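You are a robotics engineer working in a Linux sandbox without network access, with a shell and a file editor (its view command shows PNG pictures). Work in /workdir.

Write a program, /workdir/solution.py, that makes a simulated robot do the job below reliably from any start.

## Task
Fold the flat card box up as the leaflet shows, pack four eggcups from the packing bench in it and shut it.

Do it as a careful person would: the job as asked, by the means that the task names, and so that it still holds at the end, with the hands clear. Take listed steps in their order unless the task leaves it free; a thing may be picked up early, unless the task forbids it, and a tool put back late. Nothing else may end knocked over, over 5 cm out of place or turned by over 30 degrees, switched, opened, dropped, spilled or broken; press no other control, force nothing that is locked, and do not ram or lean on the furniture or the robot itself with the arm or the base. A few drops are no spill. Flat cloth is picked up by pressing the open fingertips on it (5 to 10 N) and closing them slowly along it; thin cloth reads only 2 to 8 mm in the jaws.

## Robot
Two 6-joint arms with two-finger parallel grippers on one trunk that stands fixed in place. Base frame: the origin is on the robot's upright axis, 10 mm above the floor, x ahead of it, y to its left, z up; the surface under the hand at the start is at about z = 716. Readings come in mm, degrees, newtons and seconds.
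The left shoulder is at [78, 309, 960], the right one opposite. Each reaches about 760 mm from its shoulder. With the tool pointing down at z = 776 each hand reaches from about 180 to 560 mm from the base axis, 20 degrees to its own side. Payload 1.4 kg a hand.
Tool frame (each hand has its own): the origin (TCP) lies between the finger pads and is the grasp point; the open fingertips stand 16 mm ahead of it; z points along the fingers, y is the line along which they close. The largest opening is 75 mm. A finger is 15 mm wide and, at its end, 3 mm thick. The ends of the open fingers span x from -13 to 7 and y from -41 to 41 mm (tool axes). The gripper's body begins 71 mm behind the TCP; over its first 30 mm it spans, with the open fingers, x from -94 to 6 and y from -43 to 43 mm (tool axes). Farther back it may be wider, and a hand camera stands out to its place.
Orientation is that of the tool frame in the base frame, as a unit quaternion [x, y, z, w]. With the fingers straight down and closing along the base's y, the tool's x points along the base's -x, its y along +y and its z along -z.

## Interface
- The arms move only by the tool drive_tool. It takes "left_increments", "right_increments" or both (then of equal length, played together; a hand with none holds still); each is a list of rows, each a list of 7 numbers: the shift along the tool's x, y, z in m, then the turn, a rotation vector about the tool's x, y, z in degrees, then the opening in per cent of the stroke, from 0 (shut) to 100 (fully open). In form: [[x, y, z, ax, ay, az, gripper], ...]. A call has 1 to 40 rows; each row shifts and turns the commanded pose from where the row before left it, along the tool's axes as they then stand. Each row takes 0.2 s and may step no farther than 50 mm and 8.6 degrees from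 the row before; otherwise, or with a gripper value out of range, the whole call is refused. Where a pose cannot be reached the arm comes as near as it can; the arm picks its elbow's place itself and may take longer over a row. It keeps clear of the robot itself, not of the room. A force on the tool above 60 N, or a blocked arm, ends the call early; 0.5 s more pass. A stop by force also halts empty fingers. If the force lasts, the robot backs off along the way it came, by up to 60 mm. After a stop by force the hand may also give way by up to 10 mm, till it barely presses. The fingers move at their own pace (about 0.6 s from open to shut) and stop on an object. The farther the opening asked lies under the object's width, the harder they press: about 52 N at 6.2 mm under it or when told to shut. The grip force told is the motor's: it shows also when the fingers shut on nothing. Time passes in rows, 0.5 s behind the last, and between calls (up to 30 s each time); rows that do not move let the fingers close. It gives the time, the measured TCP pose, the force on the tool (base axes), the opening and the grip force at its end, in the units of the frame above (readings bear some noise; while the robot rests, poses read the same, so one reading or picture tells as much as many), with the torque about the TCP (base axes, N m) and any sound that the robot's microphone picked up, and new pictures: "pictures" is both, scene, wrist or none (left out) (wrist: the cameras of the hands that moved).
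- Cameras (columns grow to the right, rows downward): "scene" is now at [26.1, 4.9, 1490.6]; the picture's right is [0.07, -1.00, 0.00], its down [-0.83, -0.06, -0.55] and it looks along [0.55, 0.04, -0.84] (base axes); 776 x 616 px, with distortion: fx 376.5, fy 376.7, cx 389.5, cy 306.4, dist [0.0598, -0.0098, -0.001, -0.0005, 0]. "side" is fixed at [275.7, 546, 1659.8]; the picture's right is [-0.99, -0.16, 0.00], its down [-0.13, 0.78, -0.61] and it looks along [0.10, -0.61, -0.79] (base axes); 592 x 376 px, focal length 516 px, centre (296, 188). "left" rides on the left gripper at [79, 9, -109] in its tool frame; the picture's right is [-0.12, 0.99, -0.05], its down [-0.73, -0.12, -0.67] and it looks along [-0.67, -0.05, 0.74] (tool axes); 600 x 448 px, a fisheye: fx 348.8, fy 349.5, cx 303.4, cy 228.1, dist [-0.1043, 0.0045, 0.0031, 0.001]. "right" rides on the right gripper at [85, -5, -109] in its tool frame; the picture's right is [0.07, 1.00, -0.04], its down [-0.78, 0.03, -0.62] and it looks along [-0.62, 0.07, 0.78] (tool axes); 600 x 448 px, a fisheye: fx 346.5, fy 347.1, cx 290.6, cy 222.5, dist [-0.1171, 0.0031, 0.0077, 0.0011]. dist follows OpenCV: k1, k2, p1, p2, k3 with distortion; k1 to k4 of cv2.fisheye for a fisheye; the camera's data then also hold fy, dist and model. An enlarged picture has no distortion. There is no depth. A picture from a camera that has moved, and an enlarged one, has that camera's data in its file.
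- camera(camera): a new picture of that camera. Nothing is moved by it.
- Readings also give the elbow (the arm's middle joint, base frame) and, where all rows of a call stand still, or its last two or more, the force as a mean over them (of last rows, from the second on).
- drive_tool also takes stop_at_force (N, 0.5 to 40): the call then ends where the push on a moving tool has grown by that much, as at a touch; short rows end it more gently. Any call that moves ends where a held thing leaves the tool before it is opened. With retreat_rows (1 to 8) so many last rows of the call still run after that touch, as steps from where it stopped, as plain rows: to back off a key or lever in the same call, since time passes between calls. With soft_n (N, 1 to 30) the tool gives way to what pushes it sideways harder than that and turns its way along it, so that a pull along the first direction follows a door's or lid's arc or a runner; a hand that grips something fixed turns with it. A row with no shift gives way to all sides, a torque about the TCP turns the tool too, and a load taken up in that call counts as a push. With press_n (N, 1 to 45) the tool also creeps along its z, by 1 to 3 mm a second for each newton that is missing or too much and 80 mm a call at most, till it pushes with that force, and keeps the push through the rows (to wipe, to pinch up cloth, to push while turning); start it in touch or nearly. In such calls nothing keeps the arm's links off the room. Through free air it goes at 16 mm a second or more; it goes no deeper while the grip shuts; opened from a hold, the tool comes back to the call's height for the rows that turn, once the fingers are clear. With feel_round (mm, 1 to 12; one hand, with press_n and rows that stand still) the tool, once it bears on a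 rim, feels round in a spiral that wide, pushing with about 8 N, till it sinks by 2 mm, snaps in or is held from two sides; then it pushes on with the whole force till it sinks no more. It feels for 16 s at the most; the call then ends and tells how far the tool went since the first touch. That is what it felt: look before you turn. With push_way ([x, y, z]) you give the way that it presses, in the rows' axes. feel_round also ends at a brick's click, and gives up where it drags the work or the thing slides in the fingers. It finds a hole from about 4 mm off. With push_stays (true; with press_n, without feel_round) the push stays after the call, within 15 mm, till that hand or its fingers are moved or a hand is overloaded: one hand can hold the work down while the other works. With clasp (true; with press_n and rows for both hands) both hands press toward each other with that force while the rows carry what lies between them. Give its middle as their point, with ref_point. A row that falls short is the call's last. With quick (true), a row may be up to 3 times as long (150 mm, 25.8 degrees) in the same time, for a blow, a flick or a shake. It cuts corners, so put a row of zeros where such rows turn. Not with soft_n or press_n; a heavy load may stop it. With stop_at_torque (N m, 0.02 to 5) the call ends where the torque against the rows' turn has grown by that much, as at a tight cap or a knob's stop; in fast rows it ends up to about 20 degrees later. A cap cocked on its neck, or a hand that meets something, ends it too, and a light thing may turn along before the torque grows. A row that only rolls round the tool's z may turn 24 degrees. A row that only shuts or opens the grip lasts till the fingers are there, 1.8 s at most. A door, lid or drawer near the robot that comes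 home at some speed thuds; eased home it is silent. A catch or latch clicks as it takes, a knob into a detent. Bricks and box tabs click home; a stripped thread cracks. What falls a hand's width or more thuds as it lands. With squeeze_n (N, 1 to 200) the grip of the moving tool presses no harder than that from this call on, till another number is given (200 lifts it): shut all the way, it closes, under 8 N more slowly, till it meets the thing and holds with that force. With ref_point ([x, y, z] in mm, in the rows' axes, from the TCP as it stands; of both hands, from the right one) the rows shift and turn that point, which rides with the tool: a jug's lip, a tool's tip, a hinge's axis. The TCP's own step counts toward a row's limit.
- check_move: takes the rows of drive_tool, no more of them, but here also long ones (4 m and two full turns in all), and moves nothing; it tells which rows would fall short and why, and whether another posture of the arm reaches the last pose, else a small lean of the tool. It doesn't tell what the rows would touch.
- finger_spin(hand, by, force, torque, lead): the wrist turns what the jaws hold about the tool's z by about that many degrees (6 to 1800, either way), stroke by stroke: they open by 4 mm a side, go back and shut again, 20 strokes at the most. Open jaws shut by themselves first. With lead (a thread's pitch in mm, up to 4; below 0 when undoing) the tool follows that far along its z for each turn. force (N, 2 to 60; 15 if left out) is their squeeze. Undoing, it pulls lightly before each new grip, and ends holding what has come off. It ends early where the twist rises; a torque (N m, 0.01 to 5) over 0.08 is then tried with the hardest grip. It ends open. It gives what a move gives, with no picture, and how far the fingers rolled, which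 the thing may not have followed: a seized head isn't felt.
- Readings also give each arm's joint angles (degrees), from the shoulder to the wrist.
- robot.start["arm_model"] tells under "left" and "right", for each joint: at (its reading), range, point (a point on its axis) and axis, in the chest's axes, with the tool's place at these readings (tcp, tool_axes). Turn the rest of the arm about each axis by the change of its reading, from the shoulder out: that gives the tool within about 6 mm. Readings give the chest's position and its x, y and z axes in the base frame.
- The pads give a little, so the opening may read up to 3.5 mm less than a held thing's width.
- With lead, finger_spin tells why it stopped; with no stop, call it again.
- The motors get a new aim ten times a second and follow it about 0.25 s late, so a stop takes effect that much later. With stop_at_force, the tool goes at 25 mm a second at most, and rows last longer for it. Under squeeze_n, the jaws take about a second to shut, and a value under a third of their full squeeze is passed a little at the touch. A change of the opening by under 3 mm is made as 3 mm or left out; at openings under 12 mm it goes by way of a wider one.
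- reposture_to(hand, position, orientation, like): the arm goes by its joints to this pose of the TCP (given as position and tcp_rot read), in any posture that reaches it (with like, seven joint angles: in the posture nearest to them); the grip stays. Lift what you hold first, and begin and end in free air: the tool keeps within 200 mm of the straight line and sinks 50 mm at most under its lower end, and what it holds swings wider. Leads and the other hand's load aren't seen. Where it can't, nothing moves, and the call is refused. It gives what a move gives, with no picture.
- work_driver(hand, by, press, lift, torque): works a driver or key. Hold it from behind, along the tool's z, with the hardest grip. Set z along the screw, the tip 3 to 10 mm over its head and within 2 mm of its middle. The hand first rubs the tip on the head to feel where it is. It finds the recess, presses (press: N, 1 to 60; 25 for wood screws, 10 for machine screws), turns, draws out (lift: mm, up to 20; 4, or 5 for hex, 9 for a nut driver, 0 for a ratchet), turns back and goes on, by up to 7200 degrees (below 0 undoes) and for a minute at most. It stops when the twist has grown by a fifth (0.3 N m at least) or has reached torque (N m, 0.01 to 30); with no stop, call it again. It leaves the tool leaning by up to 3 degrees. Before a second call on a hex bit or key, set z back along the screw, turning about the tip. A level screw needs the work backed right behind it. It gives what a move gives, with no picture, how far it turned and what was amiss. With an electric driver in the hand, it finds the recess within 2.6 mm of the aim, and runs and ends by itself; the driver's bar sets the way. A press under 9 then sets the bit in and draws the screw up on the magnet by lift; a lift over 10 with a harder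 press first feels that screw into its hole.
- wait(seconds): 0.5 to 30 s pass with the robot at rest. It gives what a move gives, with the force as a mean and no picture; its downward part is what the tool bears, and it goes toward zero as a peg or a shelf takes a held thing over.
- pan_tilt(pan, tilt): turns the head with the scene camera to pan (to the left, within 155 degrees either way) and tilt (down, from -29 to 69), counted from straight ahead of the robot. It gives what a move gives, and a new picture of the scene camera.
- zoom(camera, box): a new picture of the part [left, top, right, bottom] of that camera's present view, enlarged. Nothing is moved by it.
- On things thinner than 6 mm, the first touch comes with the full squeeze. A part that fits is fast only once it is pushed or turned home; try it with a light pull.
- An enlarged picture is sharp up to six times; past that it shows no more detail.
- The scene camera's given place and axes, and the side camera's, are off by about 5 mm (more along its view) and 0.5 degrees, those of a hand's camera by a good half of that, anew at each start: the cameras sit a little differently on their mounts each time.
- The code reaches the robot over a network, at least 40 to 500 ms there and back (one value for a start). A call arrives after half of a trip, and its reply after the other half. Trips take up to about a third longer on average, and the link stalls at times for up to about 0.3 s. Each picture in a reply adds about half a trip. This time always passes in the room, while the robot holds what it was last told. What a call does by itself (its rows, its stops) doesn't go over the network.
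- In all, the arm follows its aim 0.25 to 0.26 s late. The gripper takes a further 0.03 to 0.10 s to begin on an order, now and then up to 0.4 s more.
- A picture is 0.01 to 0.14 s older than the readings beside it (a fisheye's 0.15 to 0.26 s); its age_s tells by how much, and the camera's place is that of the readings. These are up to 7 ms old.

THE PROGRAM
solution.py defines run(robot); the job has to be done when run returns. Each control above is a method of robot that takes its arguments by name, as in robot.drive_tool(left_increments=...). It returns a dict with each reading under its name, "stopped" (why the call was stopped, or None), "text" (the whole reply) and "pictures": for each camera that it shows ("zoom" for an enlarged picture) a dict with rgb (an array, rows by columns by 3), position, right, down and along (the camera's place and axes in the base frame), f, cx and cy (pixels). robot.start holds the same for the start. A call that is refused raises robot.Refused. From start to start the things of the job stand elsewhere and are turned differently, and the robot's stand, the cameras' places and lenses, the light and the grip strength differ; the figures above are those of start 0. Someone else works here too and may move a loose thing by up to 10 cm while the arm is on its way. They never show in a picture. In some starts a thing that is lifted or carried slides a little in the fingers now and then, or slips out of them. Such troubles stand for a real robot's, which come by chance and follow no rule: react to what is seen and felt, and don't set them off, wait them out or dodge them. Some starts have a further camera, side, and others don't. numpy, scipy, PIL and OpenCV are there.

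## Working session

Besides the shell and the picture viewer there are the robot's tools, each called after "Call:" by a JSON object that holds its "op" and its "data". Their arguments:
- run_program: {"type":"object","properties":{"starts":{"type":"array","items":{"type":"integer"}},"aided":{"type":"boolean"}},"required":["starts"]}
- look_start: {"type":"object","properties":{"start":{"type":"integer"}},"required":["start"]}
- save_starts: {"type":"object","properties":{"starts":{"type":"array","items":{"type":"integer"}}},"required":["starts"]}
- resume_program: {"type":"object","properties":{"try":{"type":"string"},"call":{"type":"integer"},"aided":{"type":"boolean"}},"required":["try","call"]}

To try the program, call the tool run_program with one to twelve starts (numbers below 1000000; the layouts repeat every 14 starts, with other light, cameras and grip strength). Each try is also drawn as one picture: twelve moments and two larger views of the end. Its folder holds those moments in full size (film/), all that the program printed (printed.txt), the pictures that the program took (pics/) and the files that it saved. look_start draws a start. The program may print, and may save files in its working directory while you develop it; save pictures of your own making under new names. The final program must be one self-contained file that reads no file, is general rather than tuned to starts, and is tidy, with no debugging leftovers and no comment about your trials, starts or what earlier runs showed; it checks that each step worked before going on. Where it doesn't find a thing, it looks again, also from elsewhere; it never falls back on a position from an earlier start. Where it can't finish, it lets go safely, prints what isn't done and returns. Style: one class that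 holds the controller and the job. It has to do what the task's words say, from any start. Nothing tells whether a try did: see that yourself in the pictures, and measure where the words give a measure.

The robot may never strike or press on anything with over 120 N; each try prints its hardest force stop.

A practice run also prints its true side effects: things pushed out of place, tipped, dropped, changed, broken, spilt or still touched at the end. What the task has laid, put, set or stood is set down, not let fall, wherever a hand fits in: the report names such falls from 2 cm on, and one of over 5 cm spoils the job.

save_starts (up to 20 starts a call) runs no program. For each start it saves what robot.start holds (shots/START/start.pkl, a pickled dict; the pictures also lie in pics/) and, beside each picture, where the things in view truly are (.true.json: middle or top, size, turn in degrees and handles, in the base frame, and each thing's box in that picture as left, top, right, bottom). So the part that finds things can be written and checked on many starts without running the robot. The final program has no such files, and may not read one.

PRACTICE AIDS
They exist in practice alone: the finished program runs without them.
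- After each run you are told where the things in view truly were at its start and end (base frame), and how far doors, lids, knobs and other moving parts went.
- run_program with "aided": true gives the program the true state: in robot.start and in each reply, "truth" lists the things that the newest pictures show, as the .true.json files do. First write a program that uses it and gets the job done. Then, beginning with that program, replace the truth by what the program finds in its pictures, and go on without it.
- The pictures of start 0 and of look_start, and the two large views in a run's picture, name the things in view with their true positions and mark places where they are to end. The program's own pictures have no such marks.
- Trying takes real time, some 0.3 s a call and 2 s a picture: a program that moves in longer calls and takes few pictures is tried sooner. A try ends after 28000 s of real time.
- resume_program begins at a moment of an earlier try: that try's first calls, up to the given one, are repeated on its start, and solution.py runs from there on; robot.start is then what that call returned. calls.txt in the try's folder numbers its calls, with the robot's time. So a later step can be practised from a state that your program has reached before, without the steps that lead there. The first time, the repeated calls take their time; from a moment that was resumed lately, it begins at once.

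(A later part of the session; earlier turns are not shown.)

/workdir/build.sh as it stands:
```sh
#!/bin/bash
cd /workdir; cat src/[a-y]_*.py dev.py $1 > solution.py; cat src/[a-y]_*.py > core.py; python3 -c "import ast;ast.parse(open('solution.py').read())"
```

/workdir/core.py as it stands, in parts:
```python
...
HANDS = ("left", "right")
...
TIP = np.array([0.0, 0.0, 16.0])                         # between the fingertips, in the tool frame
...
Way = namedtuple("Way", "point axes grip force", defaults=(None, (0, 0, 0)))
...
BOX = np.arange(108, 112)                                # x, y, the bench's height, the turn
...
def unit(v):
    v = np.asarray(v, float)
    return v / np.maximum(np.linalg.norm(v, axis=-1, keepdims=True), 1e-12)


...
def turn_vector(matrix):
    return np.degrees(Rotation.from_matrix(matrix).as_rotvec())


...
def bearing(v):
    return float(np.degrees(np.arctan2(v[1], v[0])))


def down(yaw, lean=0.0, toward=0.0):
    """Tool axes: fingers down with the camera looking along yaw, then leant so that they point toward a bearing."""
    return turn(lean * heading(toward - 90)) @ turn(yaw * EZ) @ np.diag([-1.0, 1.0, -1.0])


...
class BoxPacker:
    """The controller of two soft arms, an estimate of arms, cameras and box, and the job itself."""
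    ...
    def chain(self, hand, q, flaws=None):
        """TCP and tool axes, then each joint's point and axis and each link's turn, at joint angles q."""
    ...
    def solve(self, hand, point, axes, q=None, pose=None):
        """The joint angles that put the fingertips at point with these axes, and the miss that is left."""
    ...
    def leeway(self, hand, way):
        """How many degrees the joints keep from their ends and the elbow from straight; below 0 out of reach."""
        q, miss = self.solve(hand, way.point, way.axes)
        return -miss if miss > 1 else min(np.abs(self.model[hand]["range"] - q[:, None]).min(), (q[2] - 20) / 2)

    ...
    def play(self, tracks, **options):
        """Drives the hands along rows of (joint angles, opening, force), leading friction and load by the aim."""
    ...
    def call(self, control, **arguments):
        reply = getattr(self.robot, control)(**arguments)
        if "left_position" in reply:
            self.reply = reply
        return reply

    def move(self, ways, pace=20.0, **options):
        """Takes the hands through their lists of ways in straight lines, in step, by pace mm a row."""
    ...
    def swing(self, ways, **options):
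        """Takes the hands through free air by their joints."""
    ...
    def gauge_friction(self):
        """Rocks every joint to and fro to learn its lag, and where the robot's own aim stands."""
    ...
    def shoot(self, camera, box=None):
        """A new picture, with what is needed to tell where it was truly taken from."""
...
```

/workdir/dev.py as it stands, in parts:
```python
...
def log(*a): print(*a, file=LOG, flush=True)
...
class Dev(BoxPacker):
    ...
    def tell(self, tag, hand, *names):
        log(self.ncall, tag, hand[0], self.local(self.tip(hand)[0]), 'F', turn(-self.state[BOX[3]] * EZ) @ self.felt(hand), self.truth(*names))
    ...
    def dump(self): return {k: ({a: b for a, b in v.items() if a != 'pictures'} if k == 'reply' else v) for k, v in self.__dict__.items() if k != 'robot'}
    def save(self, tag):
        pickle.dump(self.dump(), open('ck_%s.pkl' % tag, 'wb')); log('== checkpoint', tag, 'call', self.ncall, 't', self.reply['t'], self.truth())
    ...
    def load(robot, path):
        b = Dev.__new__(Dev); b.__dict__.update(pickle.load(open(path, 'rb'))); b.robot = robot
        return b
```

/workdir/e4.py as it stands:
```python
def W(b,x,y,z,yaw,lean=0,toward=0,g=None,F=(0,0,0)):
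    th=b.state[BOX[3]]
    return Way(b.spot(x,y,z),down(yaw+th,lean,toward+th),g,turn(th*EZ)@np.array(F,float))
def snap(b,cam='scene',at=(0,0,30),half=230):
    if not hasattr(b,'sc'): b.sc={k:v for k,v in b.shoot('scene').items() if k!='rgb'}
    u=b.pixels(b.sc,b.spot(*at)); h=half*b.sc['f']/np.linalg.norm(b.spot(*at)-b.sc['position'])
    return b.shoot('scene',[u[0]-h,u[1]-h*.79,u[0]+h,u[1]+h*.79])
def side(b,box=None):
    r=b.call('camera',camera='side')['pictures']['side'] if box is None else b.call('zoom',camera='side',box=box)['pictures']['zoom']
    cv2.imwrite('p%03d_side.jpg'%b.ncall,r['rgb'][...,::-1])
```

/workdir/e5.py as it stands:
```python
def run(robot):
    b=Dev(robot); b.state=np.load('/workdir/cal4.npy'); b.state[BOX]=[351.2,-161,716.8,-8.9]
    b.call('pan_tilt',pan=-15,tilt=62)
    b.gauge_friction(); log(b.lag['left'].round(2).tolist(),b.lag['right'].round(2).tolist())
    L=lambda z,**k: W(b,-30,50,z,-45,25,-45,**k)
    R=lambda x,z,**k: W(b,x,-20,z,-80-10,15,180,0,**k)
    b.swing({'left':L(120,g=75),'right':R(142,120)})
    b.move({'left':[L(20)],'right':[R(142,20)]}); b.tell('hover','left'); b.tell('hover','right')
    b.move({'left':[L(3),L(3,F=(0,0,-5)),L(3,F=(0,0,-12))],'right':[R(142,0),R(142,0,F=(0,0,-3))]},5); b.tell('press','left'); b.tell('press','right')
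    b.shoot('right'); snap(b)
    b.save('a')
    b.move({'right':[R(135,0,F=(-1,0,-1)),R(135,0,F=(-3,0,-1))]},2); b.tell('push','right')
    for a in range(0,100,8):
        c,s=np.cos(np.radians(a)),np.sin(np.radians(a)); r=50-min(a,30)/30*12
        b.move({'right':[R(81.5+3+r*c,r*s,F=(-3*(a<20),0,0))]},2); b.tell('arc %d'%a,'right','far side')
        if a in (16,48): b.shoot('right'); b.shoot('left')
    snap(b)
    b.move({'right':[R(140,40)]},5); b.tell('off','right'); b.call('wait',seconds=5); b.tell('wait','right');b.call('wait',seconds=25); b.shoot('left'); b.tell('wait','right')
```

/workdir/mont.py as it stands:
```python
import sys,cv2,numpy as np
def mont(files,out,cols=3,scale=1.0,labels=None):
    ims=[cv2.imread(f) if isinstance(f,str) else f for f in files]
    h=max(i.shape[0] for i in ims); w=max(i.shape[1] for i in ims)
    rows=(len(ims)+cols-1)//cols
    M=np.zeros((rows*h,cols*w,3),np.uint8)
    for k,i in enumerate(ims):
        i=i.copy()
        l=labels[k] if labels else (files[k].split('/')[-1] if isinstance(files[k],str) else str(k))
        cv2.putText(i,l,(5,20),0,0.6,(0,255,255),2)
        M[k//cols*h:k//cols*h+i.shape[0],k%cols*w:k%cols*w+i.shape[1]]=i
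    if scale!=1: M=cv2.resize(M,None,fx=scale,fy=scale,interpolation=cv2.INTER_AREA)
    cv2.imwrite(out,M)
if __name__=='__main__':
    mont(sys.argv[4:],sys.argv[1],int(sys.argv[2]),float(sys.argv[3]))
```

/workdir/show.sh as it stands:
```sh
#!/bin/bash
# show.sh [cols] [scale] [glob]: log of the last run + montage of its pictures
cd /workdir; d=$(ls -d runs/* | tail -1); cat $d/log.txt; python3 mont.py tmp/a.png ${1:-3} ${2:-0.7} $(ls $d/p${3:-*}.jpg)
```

Call:
{"op": "run_program", "data": {"starts": [4], "aided": true}}

```text
start 4: the program crashed; ended at 8 s after 4 calls; force stops 0; side effects: none; picture: runs/007_start4/film.png
truly, at the start (base frame, mm): flat card box middle [351.0, -161.0, 718.0], turned 171.0 degrees; eggcup middle [532.0, 34.0, 735.0], turned -174.0 degrees; flat card box inside top [351.0, -163.0, 720.0], turned 171.0 degrees; eggcup middle [316.0, 134.0, 735.0], turned 69.0 degrees; eggcup middle [448.0, 103.0, 735.0], turned 138.0 degrees; eggcup middle [262.0, 31.0, 735.0], turned -32.0 degrees; flat card box right side middle [245.0, -144.0, 718.0], turned to -0.0 degrees (shut 90.0, open 0.0); flat card box inner wall middle [377.0, 7.0, 718.0], turned to -0.0 degrees (shut 90.0, open 0.0); flat card box wall top middle [373.0, -22.0, 718.0], turned to -0.0 degrees (shut 90.0, open 0.0); flat card box right back ear middle [228.0, -255.0, 718.0], turned to 0.0 degrees (shut 90.0, open 0.0); flat card box back wall middle [334.0, -272.0, 718.0], turned to -0.0 degrees (shut 90.0, open 0.0); flat card box right front ear middle [263.0, -33.0, 718.0], turned to -0.0 degrees (shut 90.0, open 0.0); flat card box front wall middle [369.0, -50.0, 718.0], turned to -0.0 degrees (shut 90.0, open 0.0); flat card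 box left side middle [457.0, -178.0, 718.0], turned to -0.0 degrees (shut 90.0, open 0.0); flat card box left back ear middle [440.0, -288.0, 718.0], turned to 0.0 degrees (shut 90.0, open 0.0); flat card box left front ear middle [474.0, -66.0, 718.0], turned to -0.0 degrees (shut 90.0, open 0.0)
truly, at the end (base frame, mm): flat card box middle [351.0, -161.0, 718.0], turned 171.0 degrees; eggcup middle [532.0, 34.0, 735.0], turned -174.0 degrees; flat card box inside top [351.0, -163.0, 720.0], turned 171.0 degrees; eggcup middle [316.0, 134.0, 735.0], turned 69.0 degrees; eggcup middle [448.0, 103.0, 735.0], turned 138.0 degrees; eggcup middle [262.0, 31.0, 735.0], turned -32.0 degrees; flat card box wall top middle [373.0, -22.0, 718.0], turned to -0.0 degrees (shut 90.0, open 0.0); flat card box inner wall middle [377.0, 7.0, 718.0], turned to -0.0 degrees (shut 90.0, open 0.0); flat card box front wall middle [369.0, -50.0, 718.0], turned to -0.0 degrees (shut 90.0, open 0.0); flat card box right front ear middle [263.0, -33.0, 718.0], turned to -0.0 degrees (shut 90.0, open 0.0); flat card box left side middle [457.0, -178.0, 718.0], turned to -0.0 degrees (shut 90.0, open 0.0); flat card box left front ear middle [474.0, -66.0, 718.0], turned to -0.0 degrees (shut 90.0, open 0.0); flat card box left back ear middle [440.0, -288.0, 718.0], turned to 0.0 degrees (shut 90.0, open 0.0); flat card box right side middle [245.0, -144.0, 718.0], turned to -0.0 degrees (shut 90.0, open 0.0); flat card box back wall middle [334.0, -272.0, 718.0], turned to -0.0 degrees (shut 90.0, open 0.0); flat card box right back ear middle [228.0, -255.0, 718.0], turned to 0.0 degrees (shut 90.0, open 0.0)
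truly, parts that move: flat card box right side turns from 90 (shut) to 0 (open) degrees: -0 at the start, -0 to -0 on the way, -0 at the end; flat card box inner wall turns from 90 (shut) to 0 (open) degrees: -0 at the start, -0 to -0 on the way, -0 at the end; flat card box wall top turns from 90 (shut) to 0 (open) degrees: -0 at the start, -0 to -0 on the way, -0 at the end; flat card box right back ear turns from 90 (shut) to 0 (open) degrees: 0 at the start, 0 to 0 on the way, 0 at the end; flat card box back wall turns from 90 (shut) to 0 (open) degrees: -0 at the start, -0 to -0 on the way, -0 at the end; flat card box right front ear turns from 90 (shut) to 0 (open) degrees: -0 at the start, -0 to -0 on the way, -0 at the end; flat card box front wall turns from 90 (shut) to 0 (open) degrees: -0 at the start, -0 to -0 on the way, -0 at the end; flat card box left side turns from 90 (shut) to 0 (open) degrees: -0 at the start, -0 to -0 on the way, -0 at the end
Traceback (most recent call last):
  File "solution.py", line 440, in run
    b.swing({'left':L(120,g=75),'right':R(142,120)})
    ~~~~~~~^^^^^^^^^^^^^^^^^^^^^^^^^^^^^^^^^^^^^^^^^
  File "solution.py", line 317, in swing
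    self.play({hand: [(self.goal[hand] + t * (q - self.goal[hand]),
    ~~~~~~~~~^^^^^^^^^^^^^^^^^^^^^^^^^^^^^^^^^^^^^^^^^^^^^^^^^^^^^^
  File "solution.py", line 280, in play
    raise RuntimeError(f"a move was cut short: {trouble}")
RuntimeError: a move was cut short: left hand out of reach, approached as far as the arm can
```

```bash
cd /workdir; ./show.sh
```

```text
[0.08, 0.59, 0.49, 0.17, 0.25, 0.3] [0.17, 0.39, 0.5, 0.23, 0.33, 0.4]
   >> 4 left hand out of reach, approached as far as the arm can: row 10 (row 10: the arm would meet the other arm; short by 5.0 mm and 1.0 degrees)ls: cannot access 'runs/007_start4/p*.jpg': No such file or directory
Traceback (most recent call last):
  File "/workdir/mont.py", line 15, in <module>
    mont(sys.argv[4:],sys.argv[1],int(sys.argv[2]),float(sys.argv[3]))
    ~~~~^^^^^^^^^^^^^^^^^^^^^^^^^^^^^^^^^^^^^^^^^^^^^^^^^^^^^^^^^^^^^^
  File "/workdir/mont.py", line 4, in mont
    h=max(i.shape[0] for i in ims); w=max(i.shape[1] for i in ims)
ValueError: max() iterable argument is empty
```

```bash
cd /workdir; cat > e6.py <<'E'
def run(robot):
    b=Dev(robot); rng=np.random.default_rng(0); out=[]
    b.swing({'left':Way(np.array([380,220,800.]),down(-20,10,-20),0),'right':Way(np.array([380,-220,800.]),down(20,10,20),0)})
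    q0={h:b.solve(h,b.aim[h][0]+b.aim[h][1]@TIP,b.aim[h][1])[0] for h in HANDS}
    while len(out)<360:
        if len(out)==240 and b.grip['left']==0:
            b.play({h:[(b.goal[h],75,np.zeros(3))]*5 for h in HANDS})
        c=np.array([rng.uniform(200,480),rng.uniform(-100,100),rng.uniform(730,800)]); Q={}
        for h in HANDS:
            p=c+rng.normal(0,1,3)*[40,30,20]; az=bearing(p-b.model[h]['point'][0])
            w=Way(p,down(az+rng.uniform(-110,110),rng.uniform(0,45),az+rng.uniform(-110,110)))
            if b.leeway(h,w)>5: Q[h]=b.solve(h,w.point,w.axes)[0]
        if len(Q)<2: continue
        rows={};qs={}
        for h in HANDS:
            qs[h]=[q0[h]+(Q[h]-q0[h])*t for t in np.linspace(0,1,41)]; P=[b.chain(h,q)[:2] for q in qs[h]]
            rows[h+'_increments']=[[float(v) for v in (*(a[1].T@(c_[0]-a[0])/1000),*turn_vector(a[1].T@c_[1]),b.grip[h]/.75)] for a,c_ in zip(P,P[1:])]
        r=robot.check_move(**rows); out.append((qs,b.grip['left'],r['text']))
    pickle.dump(out,open('chk.pkl','wb'))
    b.swing({'left':Way(np.array([0,600,1000.]),down(100)),'right':Way(np.array([0,-600,1000.]),down(-100))},pictures='wrist')
E
./build.sh "e4.py e6.py"
```

```text
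(no output)
```

Call:
{"op": "run_program", "data": {"starts": [4], "aided": true}}

```text
start 4: the program ran to its end; ended at 89 s after 363 calls; force stops 0; side effects: none; picture: runs/008_start4/film.png
truly, at the start (base frame, mm): flat card box middle [351.0, -161.0, 718.0], turned 171.0 degrees; eggcup middle [532.0, 34.0, 735.0], turned -174.0 degrees; flat card box inside top [351.0, -163.0, 720.0], turned 171.0 degrees; eggcup middle [316.0, 134.0, 735.0], turned 69.0 degrees; eggcup middle [448.0, 103.0, 735.0], turned 138.0 degrees; eggcup middle [262.0, 31.0, 735.0], turned -32.0 degrees; flat card box right side middle [245.0, -144.0, 718.0], turned to -0.0 degrees (shut 90.0, open 0.0); flat card box inner wall middle [377.0, 7.0, 718.0], turned to -0.0 degrees (shut 90.0, open 0.0); flat card box wall top middle [373.0, -22.0, 718.0], turned to -0.0 degrees (shut 90.0, open 0.0); flat card box right back ear middle [228.0, -255.0, 718.0], turned to 0.0 degrees (shut 90.0, open 0.0); flat card box back wall middle [334.0, -272.0, 718.0], turned to -0.0 degrees (shut 90.0, open 0.0); flat card box right front ear middle [263.0, -33.0, 718.0], turned to -0.0 degrees (shut 90.0, open 0.0); flat card box front wall middle [369.0, -50.0, 718.0], turned to -0.0 degrees (shut 90.0, open 0.0); flat card box left side middle [457.0, -178.0, 718.0], turned to -0.0 degrees (shut 90.0, open 0.0); flat card box left back ear middle [440.0, -288.0, 718.0], turned to 0.0 degrees (shut 90.0, open 0.0); flat card box left front ear middle [474.0, -66.0, 718.0], turned to -0.0 degrees (shut 90.0, open 0.0)
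truly, at the end (base frame, mm): flat card box middle [351.0, -161.0, 718.0], turned 171.0 degrees; eggcup middle [532.0, 34.0, 735.0], turned -174.0 degrees; flat card box inside top [351.0, -163.0, 720.0], turned 171.0 degrees; eggcup middle [316.0, 134.0, 735.0], turned 69.0 degrees; eggcup middle [448.0, 103.0, 735.0], turned 138.0 degrees; eggcup middle [262.0, 31.0, 735.0], turned -32.0 degrees; folded green t-shirt middle [267.0, 758.0, 746.0]; paperweight middle [307.0, 731.0, 763.0], turned -19.0 degrees; folded green t-shirt middle [271.0, 751.0, 726.0]; flat card box right lid wing middle [221.0, -366.0, 718.0], turned to 0.0 degrees (shut 90.0, open 0.0); flat card box lid flap middle [301.0, -479.0, 718.0], turned to 0.0 degrees (shut 90.0, open 0.0)
truly, parts that move: flat card box right side turns from 90 (shut) to 0 (open) degrees: -0 at the start, -0 to -0 on the way, -0 at the end; flat card box inner wall turns from 90 (shut) to 0 (open) degrees: -0 at the start, -0 to -0 on the way, -0 at the end; flat card box wall top turns from 90 (shut) to 0 (open) degrees: -0 at the start, -0 to -0 on the way, -0 at the end; flat card box right back ear turns from 90 (shut) to 0 (open) degrees: 0 at the start, 0 to 0 on the way, 0 at the end; flat card box back wall turns from 90 (shut) to 0 (open) degrees: -0 at the start, -0 to -0 on the way, -0 at the end; flat card box right front ear turns from 90 (shut) to 0 (open) degrees: -0 at the start, -0 to -0 on the way, -0 at the end; flat card box front wall turns from 90 (shut) to 0 (open) degrees: -0 at the start, -0 to -0 on the way, -0 at the end; flat card box left side turns from 90 (shut) to 0 (open) degrees: -0 at the start, -0 to -0 on the way, -0 at the end
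```

```bash
cd /workdir; python3 -c "
import pickle,re,collections
O=pickle.load(open('runs/008_start4/chk.pkl','rb'))
for o in O[:3]: print(o[2][:400])
print(collections.Counter(re.sub(r'[0-9.]+','',(re.findall(r'row \d+: ([^;]*)',o[2]) or ['ok'])[0]) for o in O))
"
```

```text
every row is in reach
left hand would fall short: row 37 (row 37: the arm would meet the robot's body; short by 4.0 mm and 2.0 degrees; no clear posture reaches the last pose from here; it does with the tool turned by [16.0, 25.0, 6.0] degrees about the base axes)
right hand would fall short: row 29, 30, 31, 32, 33, 34, 35, 36, 37, 38, 39, 40 (row 29: the arm would meet the robot's body; short by 6.0 mm and 1.0 degrees; no clear posture reaches the last pose from here; it does with the tool turned by [-3.0, 24.0, 17.0] degrees about the base axes)
Counter({'the arm would meet the other arm': 167, 'ok': 160, "the arm would meet the robot's body": 33})
```

```bash
cd /workdir; cat >> src/b_kin.py <<'E'
    def balls(self, hand, q, grip, pose=None):
        """Balls (x, y, z, radius) that cover the arm: 24 for fingers and gripper, then camera, wrist and arm."""
        tcp, axes, points, pivots, _ = self.chain(hand, q)
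        tcp, axes = pose or (tcp, axes)
        finger = [(0, 1, 10, 6), (-3, 2, -2, 8), (-3, 5, -18, 10), (-22, 5, -18, 10), (-6, 10, -36, 13),
                  (-34, 8, -36, 13), (-8, 12, -58, 16), (-44, 12, -58, 16), (-80, 12, -60, 16)]
        tool = np.array([(x, s * (y + grip / 2), z, r) for s in (1, -1) for x, y, z, r in finger]
                        + [(x, y, -82, 20) for x in (-10, -44, -78) for y in (-27, 27)]
                        + [(87, 0, -120, 24), (50, 0, -122, 12), (25, 0, -122, 12), (0, 0, -122, 12),
                           (-44, 0, -110, 34), (-44, 0, -145, 34), (-44, 0, -178, 34)], float)
        tool[:, :3] = tcp + tool[:, :3] @ axes.T
        neck = tcp + axes @ [-44, 0, -206]
        ahead = pivots[4] * np.sign(pivots[4] @ (points[4] - neck))
        above = np.cross(unit(points[3] - points[2]), pivots[2])
        arm = [(*neck + 30 * ahead, 36), (*neck + 65 * ahead, 36), (*(points[3] + points[4]) / 2, 36)]
        arm += [(*points[3] + t * (points[2] + 60 * above - points[3]), 43) for t in np.linspace(0, 1, 8)]
        arm += [(*points[2] + t * (points[1] - points[2]), 48) for t in np.linspace(0, 1, 7)]
        return np.vstack([tool, arm])

E
./build.sh; cat > a6.py <<'E'
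from core import *
import pickle,re
np.set_printoptions(precision=0, suppress=True, linewidth=200)
class R: start=pickle.load(open('shots/4/start.pkl','rb'))
b=BoxPacker(R)
O=pickle.load(open('runs/008_start4/chk.pkl','rb'))
def gap(A,B):
    d=np.linalg.norm(A[:,None,:3]-B[None,:,:3],axis=2)-A[:,None,3]-B[None,:,3]; return (d.min(),*np.unravel_index(d.argmin(),d.shape))
hit=[];ok=[];body=[];okb=[]
for qs,g,t in O:
    m=sorted((int(a),w) for a,w in re.findall(r'row (\d+): ([^;]*)',t))
    k=m[0][0] if m else 40
    A,B=b.balls('left',qs['left'][k],g),b.balls('right',qs['right'][k],g)
    if not m: ok.append(gap(A,B)); okb.append(np.vstack([A[:34],B[:34]]))
    elif 'other' in m[0][1]: hit.append(gap(A,B))
    else: body.append(np.vstack([A[:34],B[:34]]))
hit=np.array(hit);ok=np.array(ok)
print(np.percentile(hit[:,0],[0,5,25,50,75,95,100]),np.percentile(ok[:,0],[0,5,25,50,75,95,100]))
print(hit[np.argsort(-hit[:,0])][:25].T); print(ok[np.argsort(ok[:,0])][:15].T)
best=[]
for X in range(80,220,5):
  for Z0 in range(700,920,20):
    for Z1 in range(840,940,10):
      if Z1<=Z0: continue
      f=lambda S:(np.hypot(np.maximum(S[...,0]-X,0),np.maximum(np.maximum(Z0-S[...,2],S[...,2]-Z1),0))-S[...,3]).min(1)
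      a,c=f(np.array(body)),f(np.array(okb)); best.append((np.abs(a+5).sum()+np.maximum(-c,0).sum(),X,Z0,Z1,a.max(),c.min()))
print(np.array(sorted(best)[:5]))
E
python3 a6.py
```

```text
[-38. -25. -18. -10.  -2.   5.  18.] [-75. -65. -47. -27. -13.  26. 101.]
[[18. 14. 12.  9.  9.  8.  7.  5.  5.  5.  4.  4.  4.  4.  4.  3.  3.  3.  3.  2.  2.  2.  1.  1.  1.]
 [18.  8. 24. 32. 32. 24. 18. 32. 32. 32. 32. 32. 32. 32. 11. 32. 16. 32. 18. 32. 32. 32. 32. 32. 32.]
 [19. 23. 32. 32. 32.  8. 21. 32. 32. 32. 32. 32. 34. 32. 17. 32. 23. 32. 22. 32. 32. 34. 32. 32. 30.]]
[[-75. -74. -69. -68. -68. -68. -66. -66. -64. -64. -63. -62. -61. -60. -60.]
 [ 36.  38.  38.  37.  35.  35.  34.  34.  34.  30.  38.  35.  34.  33.  34.]
 [ 36.  38.  38.  35.  37.  35.  31.  34.  35.  30.  37.  30.  31.  31.  35.]]
[[379. 155. 800. 850.   8. -24.]
 [382. 155. 780. 850.   8. -24.]
 [390. 155. 760. 850.   8. -24.]
 [394. 155. 700. 850.   8. -24.]
 [394. 155. 720. 850.   8. -24.]]
```

```bash
cd /workdir; python3 -c "
import pickle,re,collections
O=pickle.load(open('runs/008_start4/chk.pkl','rb'))
print(collections.Counter(re.sub(r'[0-9., -]+',' ',o[2])[:150] for o in O if not re.findall(r'row \d+: ([^;]*)',o[2])))
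for o in [o for o in O if 'other' in o[2]][:4]: print(o[2])
print(collections.Counter(o[2][:5]+str(o[2].count('would fall')) for o in O))
"
```

```text
Counter({'every row is in reach': 160})
left hand would fall short: row 39 (row 39: the arm would meet the other arm; short by 7.0 mm and 1.0 degrees; another posture of the arm reaches the last pose)
left hand would fall short: row 26 (row 26: the arm would meet the other arm; short by 6.0 mm and 1.0 degrees; no clear posture reaches the last pose from here)
left hand would fall short: row 26 (row 26: the arm would meet the other arm; short by 4.0 mm and 1.0 degrees; another posture of the arm reaches the last pose)
left hand would fall short: row 32 (row 32: the arm would meet the other arm; short by 4.0 mm and 1.0 degrees; another posture of the arm reaches the last pose)
Counter({'every0': 160, 'left 1': 120, 'right1': 62, 'left 2': 18})
```

```bash
cd /workdir; cat >> a6.py <<'E'
n=0
for i,(qs,g,t) in enumerate(O):
    if 'every' in t:
        A,B=b.balls('left',qs['left'][40],g),b.balls('right',qs['right'][40],g)
        if gap(A,B)[0]<-60 and n<4: n+=1; print(i,gap(A,B),qs['left'][40],qs['right'][40],A[[0,30,34,38]].ravel(),B[[0,30,34,38]].ravel(),len(A)); print(np.array([gap(b.balls('left',qs['left'][k],g),b.balls('right',qs['right'][k],g))[0] for k in range(20,41)]))
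E
python3 a6.py | tail -8
```

```text
0 (np.float64(-60.11200187957026), np.int64(33), np.int64(31)) [ 48.  43. 105.  -0.  95.  22.] [ 48.  38. 110.  31.  89. -72.] [ 380.  -59.  745.    6.  335.  -11.  926.   34.  314.   15.  979.   43.  260.   75. 1103.   43.] [ 327.  -65.  740.    6.  306.  -32.  929.   34.  305.  -33.  991.   43.  252.  -91. 1116.   43.] 49
[ 93.  81.  70.  58.  47.  35.  24.  13.   3.  -8. -18. -27. -36. -42. -46. -52. -58. -59. -57. -58. -60.]
10 (np.float64(-67.98224139795867), np.int64(35), np.int64(37)) [ 51.  56.  69.  48. 112.  -2.] [ 42.  55.  84.  49.  70. -73.] [ 403.  -16.  775.    6.  361.  -78.  953.   34.  359.  -69. 1015.   43.  282.   26. 1099.   43.] [ 338.  -23.  718.    6.  387.  -16.  905.   34.  391.   -7.  967.   43.  318.  -72. 1078.   43.] 49
[ 62.  49.  35.  23.  11.  -0.  -9. -16. -24. -35. -44. -57. -69. -69. -71. -65. -70. -68. -71. -68. -68.]
28 (np.float64(-65.63843765234003), np.int64(34), np.int64(34)) [ 44.  42.  91.  43.  91. -77.] [ 44.  47.  82.  42. 110.  31.] [ 394.   39.  782.    6.  361.    8.  970.   34.  358.   10. 1032.   43.  280.   86. 1133.   43.] [ 403.  -22.  783.    6.  382.   14.  971.   34.  378.    5. 1034.   43.  294.  -75. 1126.   43.] 49
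[ 86.  73.  60.  48.  35.  22.   9.  -4. -16. -29. -41. -51. -58. -54. -58. -58. -58. -58. -54. -60. -66.]
45 (np.float64(-66.22648894712795), np.int64(34), np.int64(31)) [ 26.  41. 109.   4.  89.  70.] [ 51.  76.  32.  77. 112. -62.] [ 459.   61.  745.    6.  417.  130.  920.   34.  392.  141.  976.   43.  325.  174. 1104.   43.] [ 445.   11.  786.    6.  387.  107.  943.   34.  394.  109. 1005.   43.  305.   -1. 1051.   43.] 49
[103.  91.  79.  67.  54.  42.  30.  17.   5.  -7. -19. -31. -43. -55. -64. -61. -54. -55. -51. -59. -66.]
```

```bash
cd /workdir; sed -i 's/(x, y, -82, 20) for/(x, y, -82, 24) for/; s/(\*neck + 65 \* ahead, 36)/(*neck + 65 * ahead, 40)/' src/b_kin.py; cat >> src/b_kin.py <<'E'
    @staticmethod
    def gap(first, second):
        return (np.linalg.norm(first[:, None, :3] - second[:, :3], axis=2) - first[:, None, 3] - second[:, 3]).min()

    @staticmethod
    def trunk_gap(balls):
        """How far the hand keeps from the plate that carries the arms."""
        x, _, z, r = balls[:34].T
        return (np.hypot(np.maximum(x - 155, 0), np.maximum(z - 850, 0)) - r).min()

E
cat >> dev.py <<'E'
    def play(self, tracks, **o):
        n = len(next(iter(tracks.values()))); g = 999; tg = 999
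        for k in list(range(0, n, 3)) + [n - 1]:
            B = [self.balls(h, *(tracks[h][k][:2] if h in tracks else (self.goal[h], self.grip[h]))) for h in HANDS]
            g = min(g, self.gap(*B)); tg = min(tg, *map(self.trunk_gap, B))
        if g < 15 or tg < 12: log('   !! gap %.0f trunk %.0f' % (g, tg))
        BoxPacker.play(self, tracks, **o)
def run(robot):
    try: main(robot)
    except Exception: log(traceback.format_exc(limit=-4))
E
sed -i 's/^def run(robot)/def main(robot)/; s/W(b,-30,50,z,-45,25,-45/W(b,0,110,z,-80,30,-60/; s/W(b,x,-20,z,-80-10,15,180,0/W(b,x,-30,z,-90,0,180,0/' e5.py; ./build.sh "e4.py e5.py"
```

```text
(no output)
```

Call:
{"op": "run_program", "data": {"starts": [4], "aided": true}}

```text
start 4: the program ran to its end; ended at 69 s after 32 calls; force stops 0; side effects: cup box front is still touched; picture: runs/009_start4/film.png
truly, at the start (base frame, mm): flat card box middle [351.0, -161.0, 718.0], turned 171.0 degrees; eggcup middle [532.0, 34.0, 735.0], turned -174.0 degrees; flat card box inside top [351.0, -163.0, 720.0], turned 171.0 degrees; eggcup middle [316.0, 134.0, 735.0], turned 69.0 degrees; eggcup middle [448.0, 103.0, 735.0], turned 138.0 degrees; eggcup middle [262.0, 31.0, 735.0], turned -32.0 degrees; flat card box right side middle [245.0, -144.0, 718.0], turned to -0.0 degrees (shut 90.0, open 0.0); flat card box inner wall middle [377.0, 7.0, 718.0], turned to -0.0 degrees (shut 90.0, open 0.0); flat card box wall top middle [373.0, -22.0, 718.0], turned to -0.0 degrees (shut 90.0, open 0.0); flat card box right back ear middle [228.0, -255.0, 718.0], turned to 0.0 degrees (shut 90.0, open 0.0); flat card box back wall middle [334.0, -272.0, 718.0], turned to -0.0 degrees (shut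 90.0, open 0.0); flat card box right front ear middle [263.0, -33.0, 718.0], turned to -0.0 degrees (shut 90.0, open 0.0); flat card box front wall middle [369.0, -50.0, 718.0], turned to -0.0 degrees (shut 90.0, open 0.0); flat card box left side middle [457.0, -178.0, 718.0], turned to -0.0 degrees (shut 90.0, open 0.0); flat card box left back ear middle [440.0, -288.0, 718.0], turned to 0.0 degrees (shut 90.0, open 0.0); flat card box left front ear middle [474.0, -66.0, 718.0], turned to -0.0 degrees (shut 90.0, open 0.0)
truly, at the end (base frame, mm): flat card box middle [343.0, -165.0, 718.0], turned 168.0 degrees; eggcup middle [532.0, 34.0, 735.0], turned -174.0 degrees; flat card box inside top [342.0, -166.0, 720.0], turned 168.0 degrees; eggcup middle [316.0, 134.0, 735.0], turned 69.0 degrees; eggcup middle [448.0, 103.0, 735.0], turned 138.0 degrees; eggcup middle [262.0, 31.0, 735.0], turned -32.0 degrees; flat card box front wall middle [366.0, -55.0, 718.0], turned to -0.0 degrees (shut 90.0, open 0.0); flat card box wall top middle [372.0, -27.0, 718.0], turned to 0.1 degrees (shut 90.0, open 0.0); flat card box inner wall middle [378.0, 1.0, 718.0], turned to -0.0 degrees (shut 90.0, open 0.0); flat card box left side middle [447.0, -187.0, 719.0], turned to 0.9 degrees (shut 90.0, open 0.0); flat card box right front ear middle [261.0, -32.0, 719.0], turned to 1.3 degrees (shut 90.0, open 0.0); flat card box left front ear middle [471.0, -77.0, 719.0], turned to 1.2 degrees (shut 90.0, open 0.0); flat card box left back ear middle [424.0, -296.0, 719.0], turned to -0.0 degrees (shut 90.0, open 0.0); flat card box right side middle [238.0, -142.0, 718.0], turned to 0.0 degrees (shut 90.0, open 0.0); flat card box back wall middle [319.0, -274.0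, 718.0], turned to -0.0 degrees (shut 90.0, open 0.0); flat card box left lid wing middle [391.0, -403.0, 718.0], turned to -0.0 degrees (shut 90.0, open 0.0)
truly, parts that move: flat card box right side turns from 90 (shut) to 0 (open) degrees: -0 at the start, -0 to -0 on the way, 0 at the end; flat card box inner wall turns from 90 (shut) to 0 (open) degrees: -0 at the start, -0 to -0 on the way, -0 at the end; flat card box wall top turns from 90 (shut) to 0 (open) degrees: -0 at the start, -0 to 0.1 on the way, 0.1 at the end; flat card box right back ear turns from 90 (shut) to 0 (open) degrees: 0 at the start, 0 to 0 on the way, 0 at the end; flat card box back wall turns from 90 (shut) to 0 (open) degrees: -0 at the start, -1.5 to -0 on the way, -0 at the end; flat card box right front ear turns from 90 (shut) to 0 (open) degrees: -0 at the start, -0 to 1.3 on the way, 1.3 at the end; flat card box front wall turns from 90 (shut) to 0 (open) degrees: -0 at the start, -0 to 1.2 on the way, -0 at the end; flat card box left side turns from 90 (shut) to 0 (open) degrees: -0 at the start, -0 to 3.8 on the way, 0.9 at the end
```

```bash
cd /workdir; ./show.sh 4 0.6
```

```text
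[0.08, 0.59, 0.49, 0.17, 0.25, 0.3] [0.17, 0.39, 0.5, 0.23, 0.33, 0.4]
5 hover l [ -0.3 112.5  21. ] F [ 1.4 -1.2 -4.3] T[351 -161 718 -9 t0] 
5 hover r [140.2 -26.7  20.9] F [-0.  -0.1  0.2] T[351 -161 718 -9 t0] 
6 press l [ -0.2 111.5   7.5] F [  2.5  -2.1 -19. ] T[352 -163 718 -9 t0] 
6 press r [137.2 -27.7  -2.6] F [ 0.1 -0.3 -1.9] T[352 -163 718 -9 t0] 
== checkpoint a call 9 t 12.7 T[352 -163 718 -9 t0] 
10 push r [129.7 -29.4  -2.1] F [-2.9 -0.2  0.3] T[350 -163 718 -10 t0] 
11 arc 0 r [129.7 -29.6  -1.9] F [-2.8 -0.   0.8] T[350 -163 718 -10 t0] FS=-0
12 arc 8 r [126.2 -33.1   0.8] F [-2.9  0.6  1.5] T[346 -164 718 -11 t0] FS=2
13 arc 16 r [121.8 -36.4   4.3] F [-3.1  1.1  2. ] T[343 -164 720 -12 t1] FS=4
16 arc 24 r [116.7 -27.9  12.9] F [ 0.5 -0.2  2.3] T[342 -165 718 -12 t0] FS=1
17 arc 32 r [113.  -29.   16.6] F [0.5 0.1 1.2] T[342 -165 718 -12 t0] FS=1
18 arc 40 r [106.7 -30.   18.7] F [ 0.1 -0.3  2.9] T[342 -165 718 -12 t0] FS=1
19 arc 48 r [105.5 -29.2  24.4] F [ 0.2 -0.1  1.8] T[342 -165 718 -12 t0] FS=1
22 arc 56 r [101.8 -29.8  27. ] F [0.3 0.1 1.4] T[342 -165 718 -12 t0] FS=1
23 arc 64 r [ 97.5 -29.2  30.2] F [-0.  -0.2  1.1] T[342 -165 718 -12 t0] FS=1
24 arc 72 r [ 91.9 -28.4  33.3] F [-0.1 -0.6  2.2] T[342 -165 718 -12 t0] FS=1
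25 arc 80 r [ 87.  -28.7  33.8] F [-0.  -0.4  1.7] T[342 -165 718 -12 t0] FS=1
26 arc 88 r [ 83.  -28.   34.6] F [ 0.1 -0.3  1.5] T[342 -165 718 -12 t0] FS=1
27 arc 96 r [ 77.1 -28.   34.9] F [ 0.1 -0.4  1.7] T[342 -165 718 -12 t0] FS=1
29 off r [140.3 -28.1  41.6] F [-0.3 -0.7  1.9] T[342 -165 718 -12 t0] FFE=1 NFE=1
30 wait r [140.4 -28.   41.7] F [-0.3 -0.7  1.9] T[342 -165 718 -12 t0] FFE=1 NFE=1
32 wait r [140.4 -28.   41.7] F [-0.3 -0.7  1.9] T[343 -165 718 -12 t0] FFE=1 NFE=1
```

View /workdir/tmp/a.png

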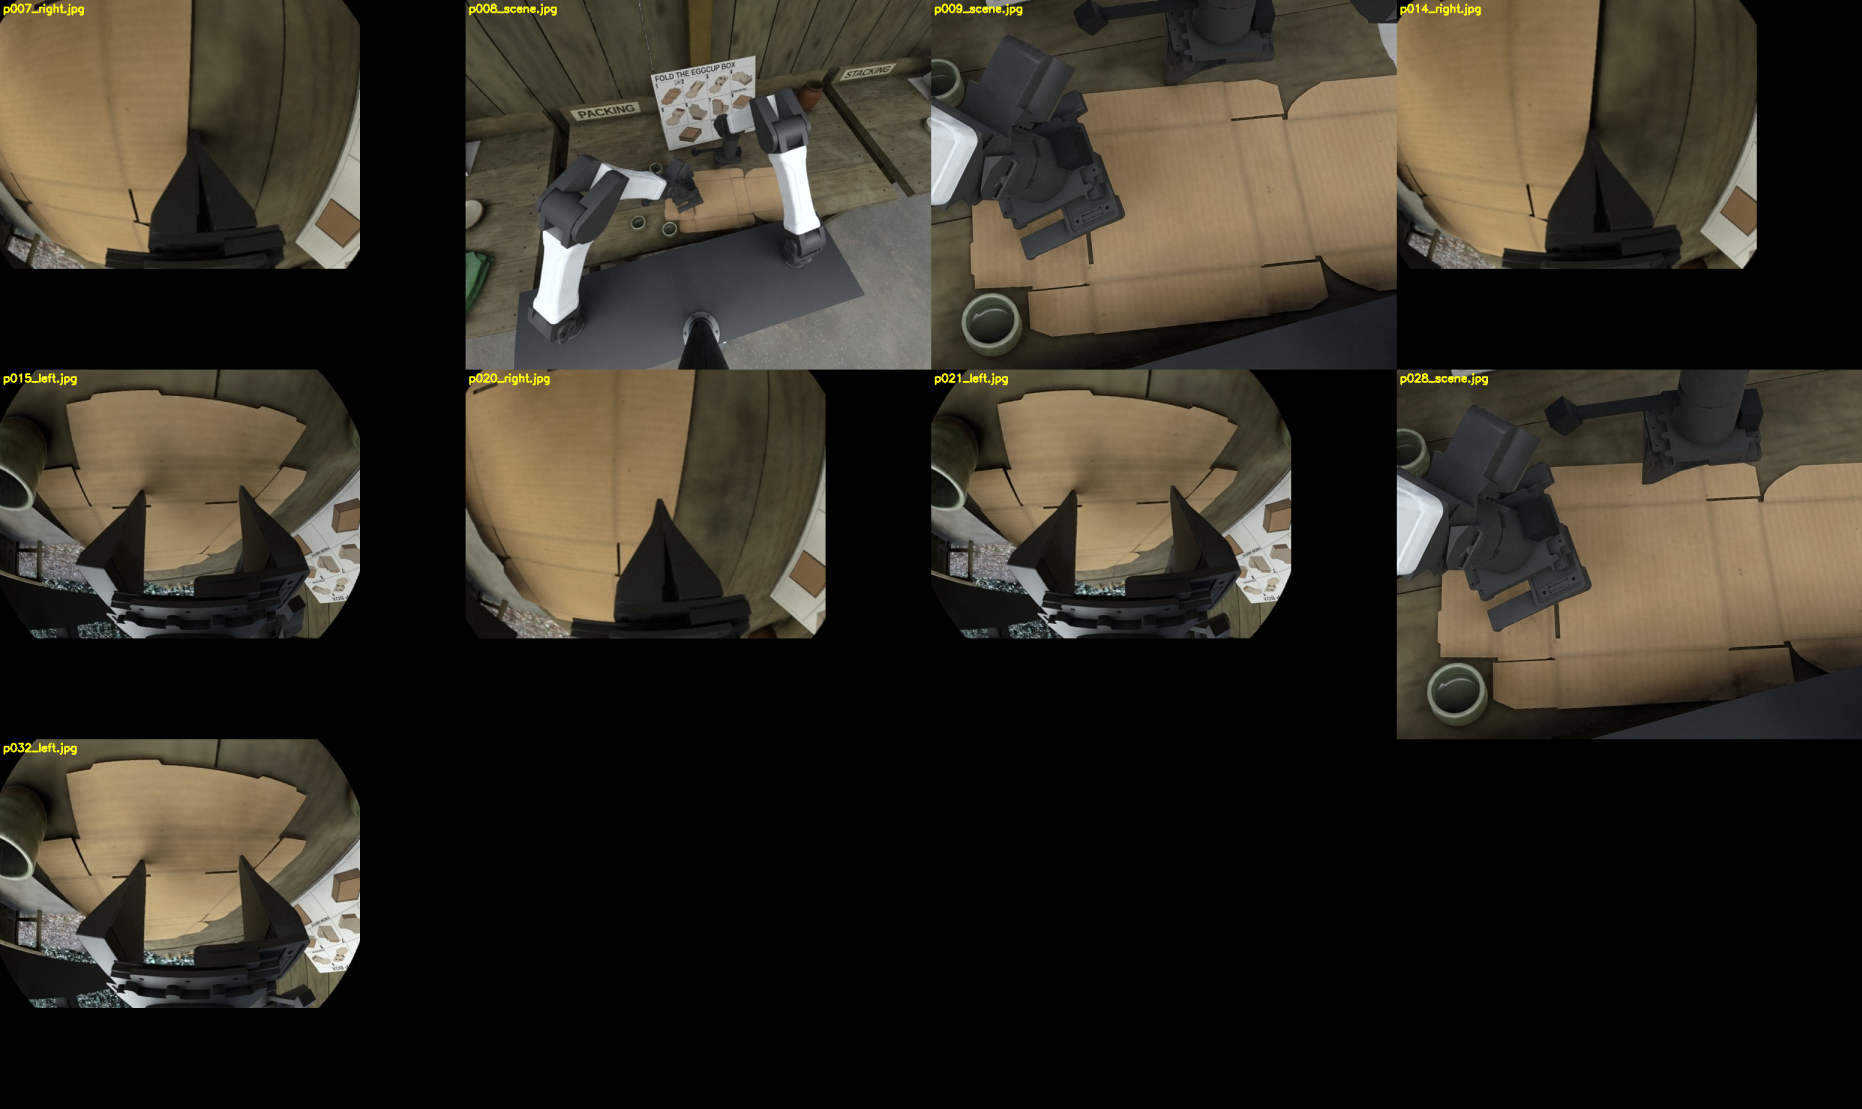

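```bash
cd /workdir; cat > e5.py <<'E'
def main(robot):
    b=Dev(robot); b.state=np.load('/workdir/cal4.npy'); b.state[BOX]=[351.2,-161,714.8,-8.9]
    b.call('pan_tilt',pan=-15,tilt=62)
    b.gauge_friction()
    def J(xi,zi,xo,zo,F=(0,0,0)):
        g=np.hypot(xo-xi,zo-zi); lean=np.degrees(np.arctan2(zo-zi,xo-xi))
        return W(b,(xi+xo)/2,0,(zi+zo)/2,-90,lean,180,min(g,75),F)
    b.swing({'left':W(b,20,170,110,-70,20,-70,75),'right':J(64,100,139,100)})
    b.move({'right':[J(64,20,139,17.5)]}); b.tell('hover','right')
    F=(0,0,-8)
    b.move({'right':[J(64,3,139,0.5),J(64,3,139,0.5,F),J(64,3,139,0.5,F)]},5); b.tell('press','right')
    b.shoot('right'); b.shoot('left')
    for xi,a in ((64,0),(68,0),(71,6),(73,12),(75,18),(77,24),(78,30)):
        c,s=np.cos(np.radians(a)),np.sin(np.radians(a))
        w=J(xi,3,81.5+50.2*c+1.5*s,50.2*s,F)
        if b.leeway('right',w)<3: break
        b.move({'right':[w,w]},3); b.tell('arc %d g %.1f %.1f'%(a,b.reply['right_opening'],b.reply['right_grasp_force']),'right','far side')
    b.shoot('right'); b.shoot('left')
    b.move({'right':[J(70,3,145,4,F)]*3},3); b.tell('open','right','far side'); b.shoot('right')
    b.save('b')
    for xo in range(135,85,-6):
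        w=J(70,3,xo,min(3+(xo-70)*.35,4+(135-xo)*.5),F)
        b.move({'right':[w,w]},3); b.tell('close %d g %.1f %.1f'%(xo,b.reply['right_opening'],b.reply['right_grasp_force']),'right','far side')
    b.shoot('right'); b.shoot('left')
    b.move({'right':[J(70,3,145,10,F)]*3},10); b.tell('open','right','far side')
    b.call('wait',seconds=5); b.tell('wait','right');b.call('wait',seconds=25); b.shoot('left'); b.tell('wait','right')
E
./build.sh "e4.py e5.py"
```

```text
(no output)
```

Call:
{"op": "run_program", "data": {"starts": [4], "aided": true}}

```text
start 4: the program ran to its end; ended at 71 s after 34 calls; force stops 0; side effects: cup box left side is still touched; picture: runs/010_start4/film.png
truly, at the start (base frame, mm): flat card box middle [351.0, -161.0, 718.0], turned 171.0 degrees; eggcup middle [532.0, 34.0, 735.0], turned -174.0 degrees; flat card box inside top [351.0, -163.0, 720.0], turned 171.0 degrees; eggcup middle [316.0, 134.0, 735.0], turned 69.0 degrees; eggcup middle [448.0, 103.0, 735.0], turned 138.0 degrees; eggcup middle [262.0, 31.0, 735.0], turned -32.0 degrees; flat card box right side middle [245.0, -144.0, 718.0], turned to -0.0 degrees (shut 90.0, open 0.0); flat card box inner wall middle [377.0, 7.0, 718.0], turned to -0.0 degrees (shut 90.0, open 0.0); flat card box wall top middle [373.0, -22.0, 718.0], turned to -0.0 degrees (shut 90.0, open 0.0); flat card box right back ear middle [228.0, -255.0, 718.0], turned to 0.0 degrees (shut 90.0, open 0.0); flat card box back wall middle [334.0, -272.0, 718.0], turned to -0.0 degrees (shut 90.0, open 0.0); flat card box right front ear middle [263.0, -33.0, 718.0], turned to -0.0 degrees (shut 90.0, open 0.0); flat card box front wall middle [369.0,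 -50.0, 718.0], turned to -0.0 degrees (shut 90.0, open 0.0); flat card box left side middle [457.0, -178.0, 718.0], turned to -0.0 degrees (shut 90.0, open 0.0); flat card box left back ear middle [440.0, -288.0, 718.0], turned to 0.0 degrees (shut 90.0, open 0.0); flat card box left front ear middle [474.0, -66.0, 718.0], turned to -0.0 degrees (shut 90.0, open 0.0)
truly, at the end (base frame, mm): flat card box middle [357.0, -163.0, 718.0], turned 173.0 degrees; eggcup middle [532.0, 34.0, 735.0], turned -174.0 degrees; flat card box inside top [357.0, -165.0, 720.0], turned 173.0 degrees; eggcup middle [316.0, 134.0, 735.0], turned 69.0 degrees; eggcup middle [448.0, 103.0, 735.0], turned 138.0 degrees; eggcup middle [262.0, 31.0, 735.0], turned -32.0 degrees; flat card box left side middle [463.0, -177.0, 718.0], turned to -0.0 degrees (shut 90.0, open 0.0); flat card box left front ear middle [477.0, -66.0, 718.0], turned to 0.0 degrees (shut 90.0, open 0.0); flat card box left back ear middle [449.0, -288.0, 718.0], turned to 0.1 degrees (shut 90.0, open 0.0); flat card box inner wall middle [378.0, 5.0, 718.0], turned to -0.0 degrees (shut 90.0, open 0.0); flat card box wall top middle [375.0, -23.0, 718.0], turned to -0.0 degrees (shut 90.0, open 0.0); flat card box front wall middle [371.0, -52.0, 718.0], turned to 0.0 degrees (shut 90.0, open 0.0); flat card box back wall middle [342.0, -275.0, 718.0], turned to -0.0 degrees (shut 90.0, open 0.0); flat card box right front ear middle [265.0, -38.0, 718.0], turned to 0.0 degrees (shut 90.0, open 0.0); flat card box right side middle [250.0, -150.0, 718.0], turned to -0.0 degrees (shut 90.0, open 0.0); flat card box left lid wing middle [424.0, -397.0, 718.0], turned to 0.0 degrees (shut 90.0, open 0.0)
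truly, parts that move: flat card box right side turns from 90 (shut) to 0 (open) degrees: -0 at the start, -0 to -0 on the way, -0 at the end; flat card box inner wall turns from 90 (shut) to 0 (open) degrees: -0 at the start, -0 to -0 on the way, -0 at the end; flat card box wall top turns from 90 (shut) to 0 (open) degrees: -0 at the start, -0 to -0 on the way, -0 at the end; flat card box right back ear turns from 90 (shut) to 0 (open) degrees: 0 at the start, 0 to 0 on the way, 0 at the end; flat card box back wall turns from 90 (shut) to 0 (open) degrees: -0 at the start, -0 to -0 on the way, -0 at the end; flat card box right front ear turns from 90 (shut) to 0 (open) degrees: -0 at the start, -0 to -0 on the way, 0 at the end; flat card box front wall turns from 90 (shut) to 0 (open) degrees: -0 at the start, -0 to -0 on the way, 0 at the end; flat card box left side turns from 90 (shut) to 0 (open) degrees: -0 at the start, -0 to -0 on the way, -0 at the end
```

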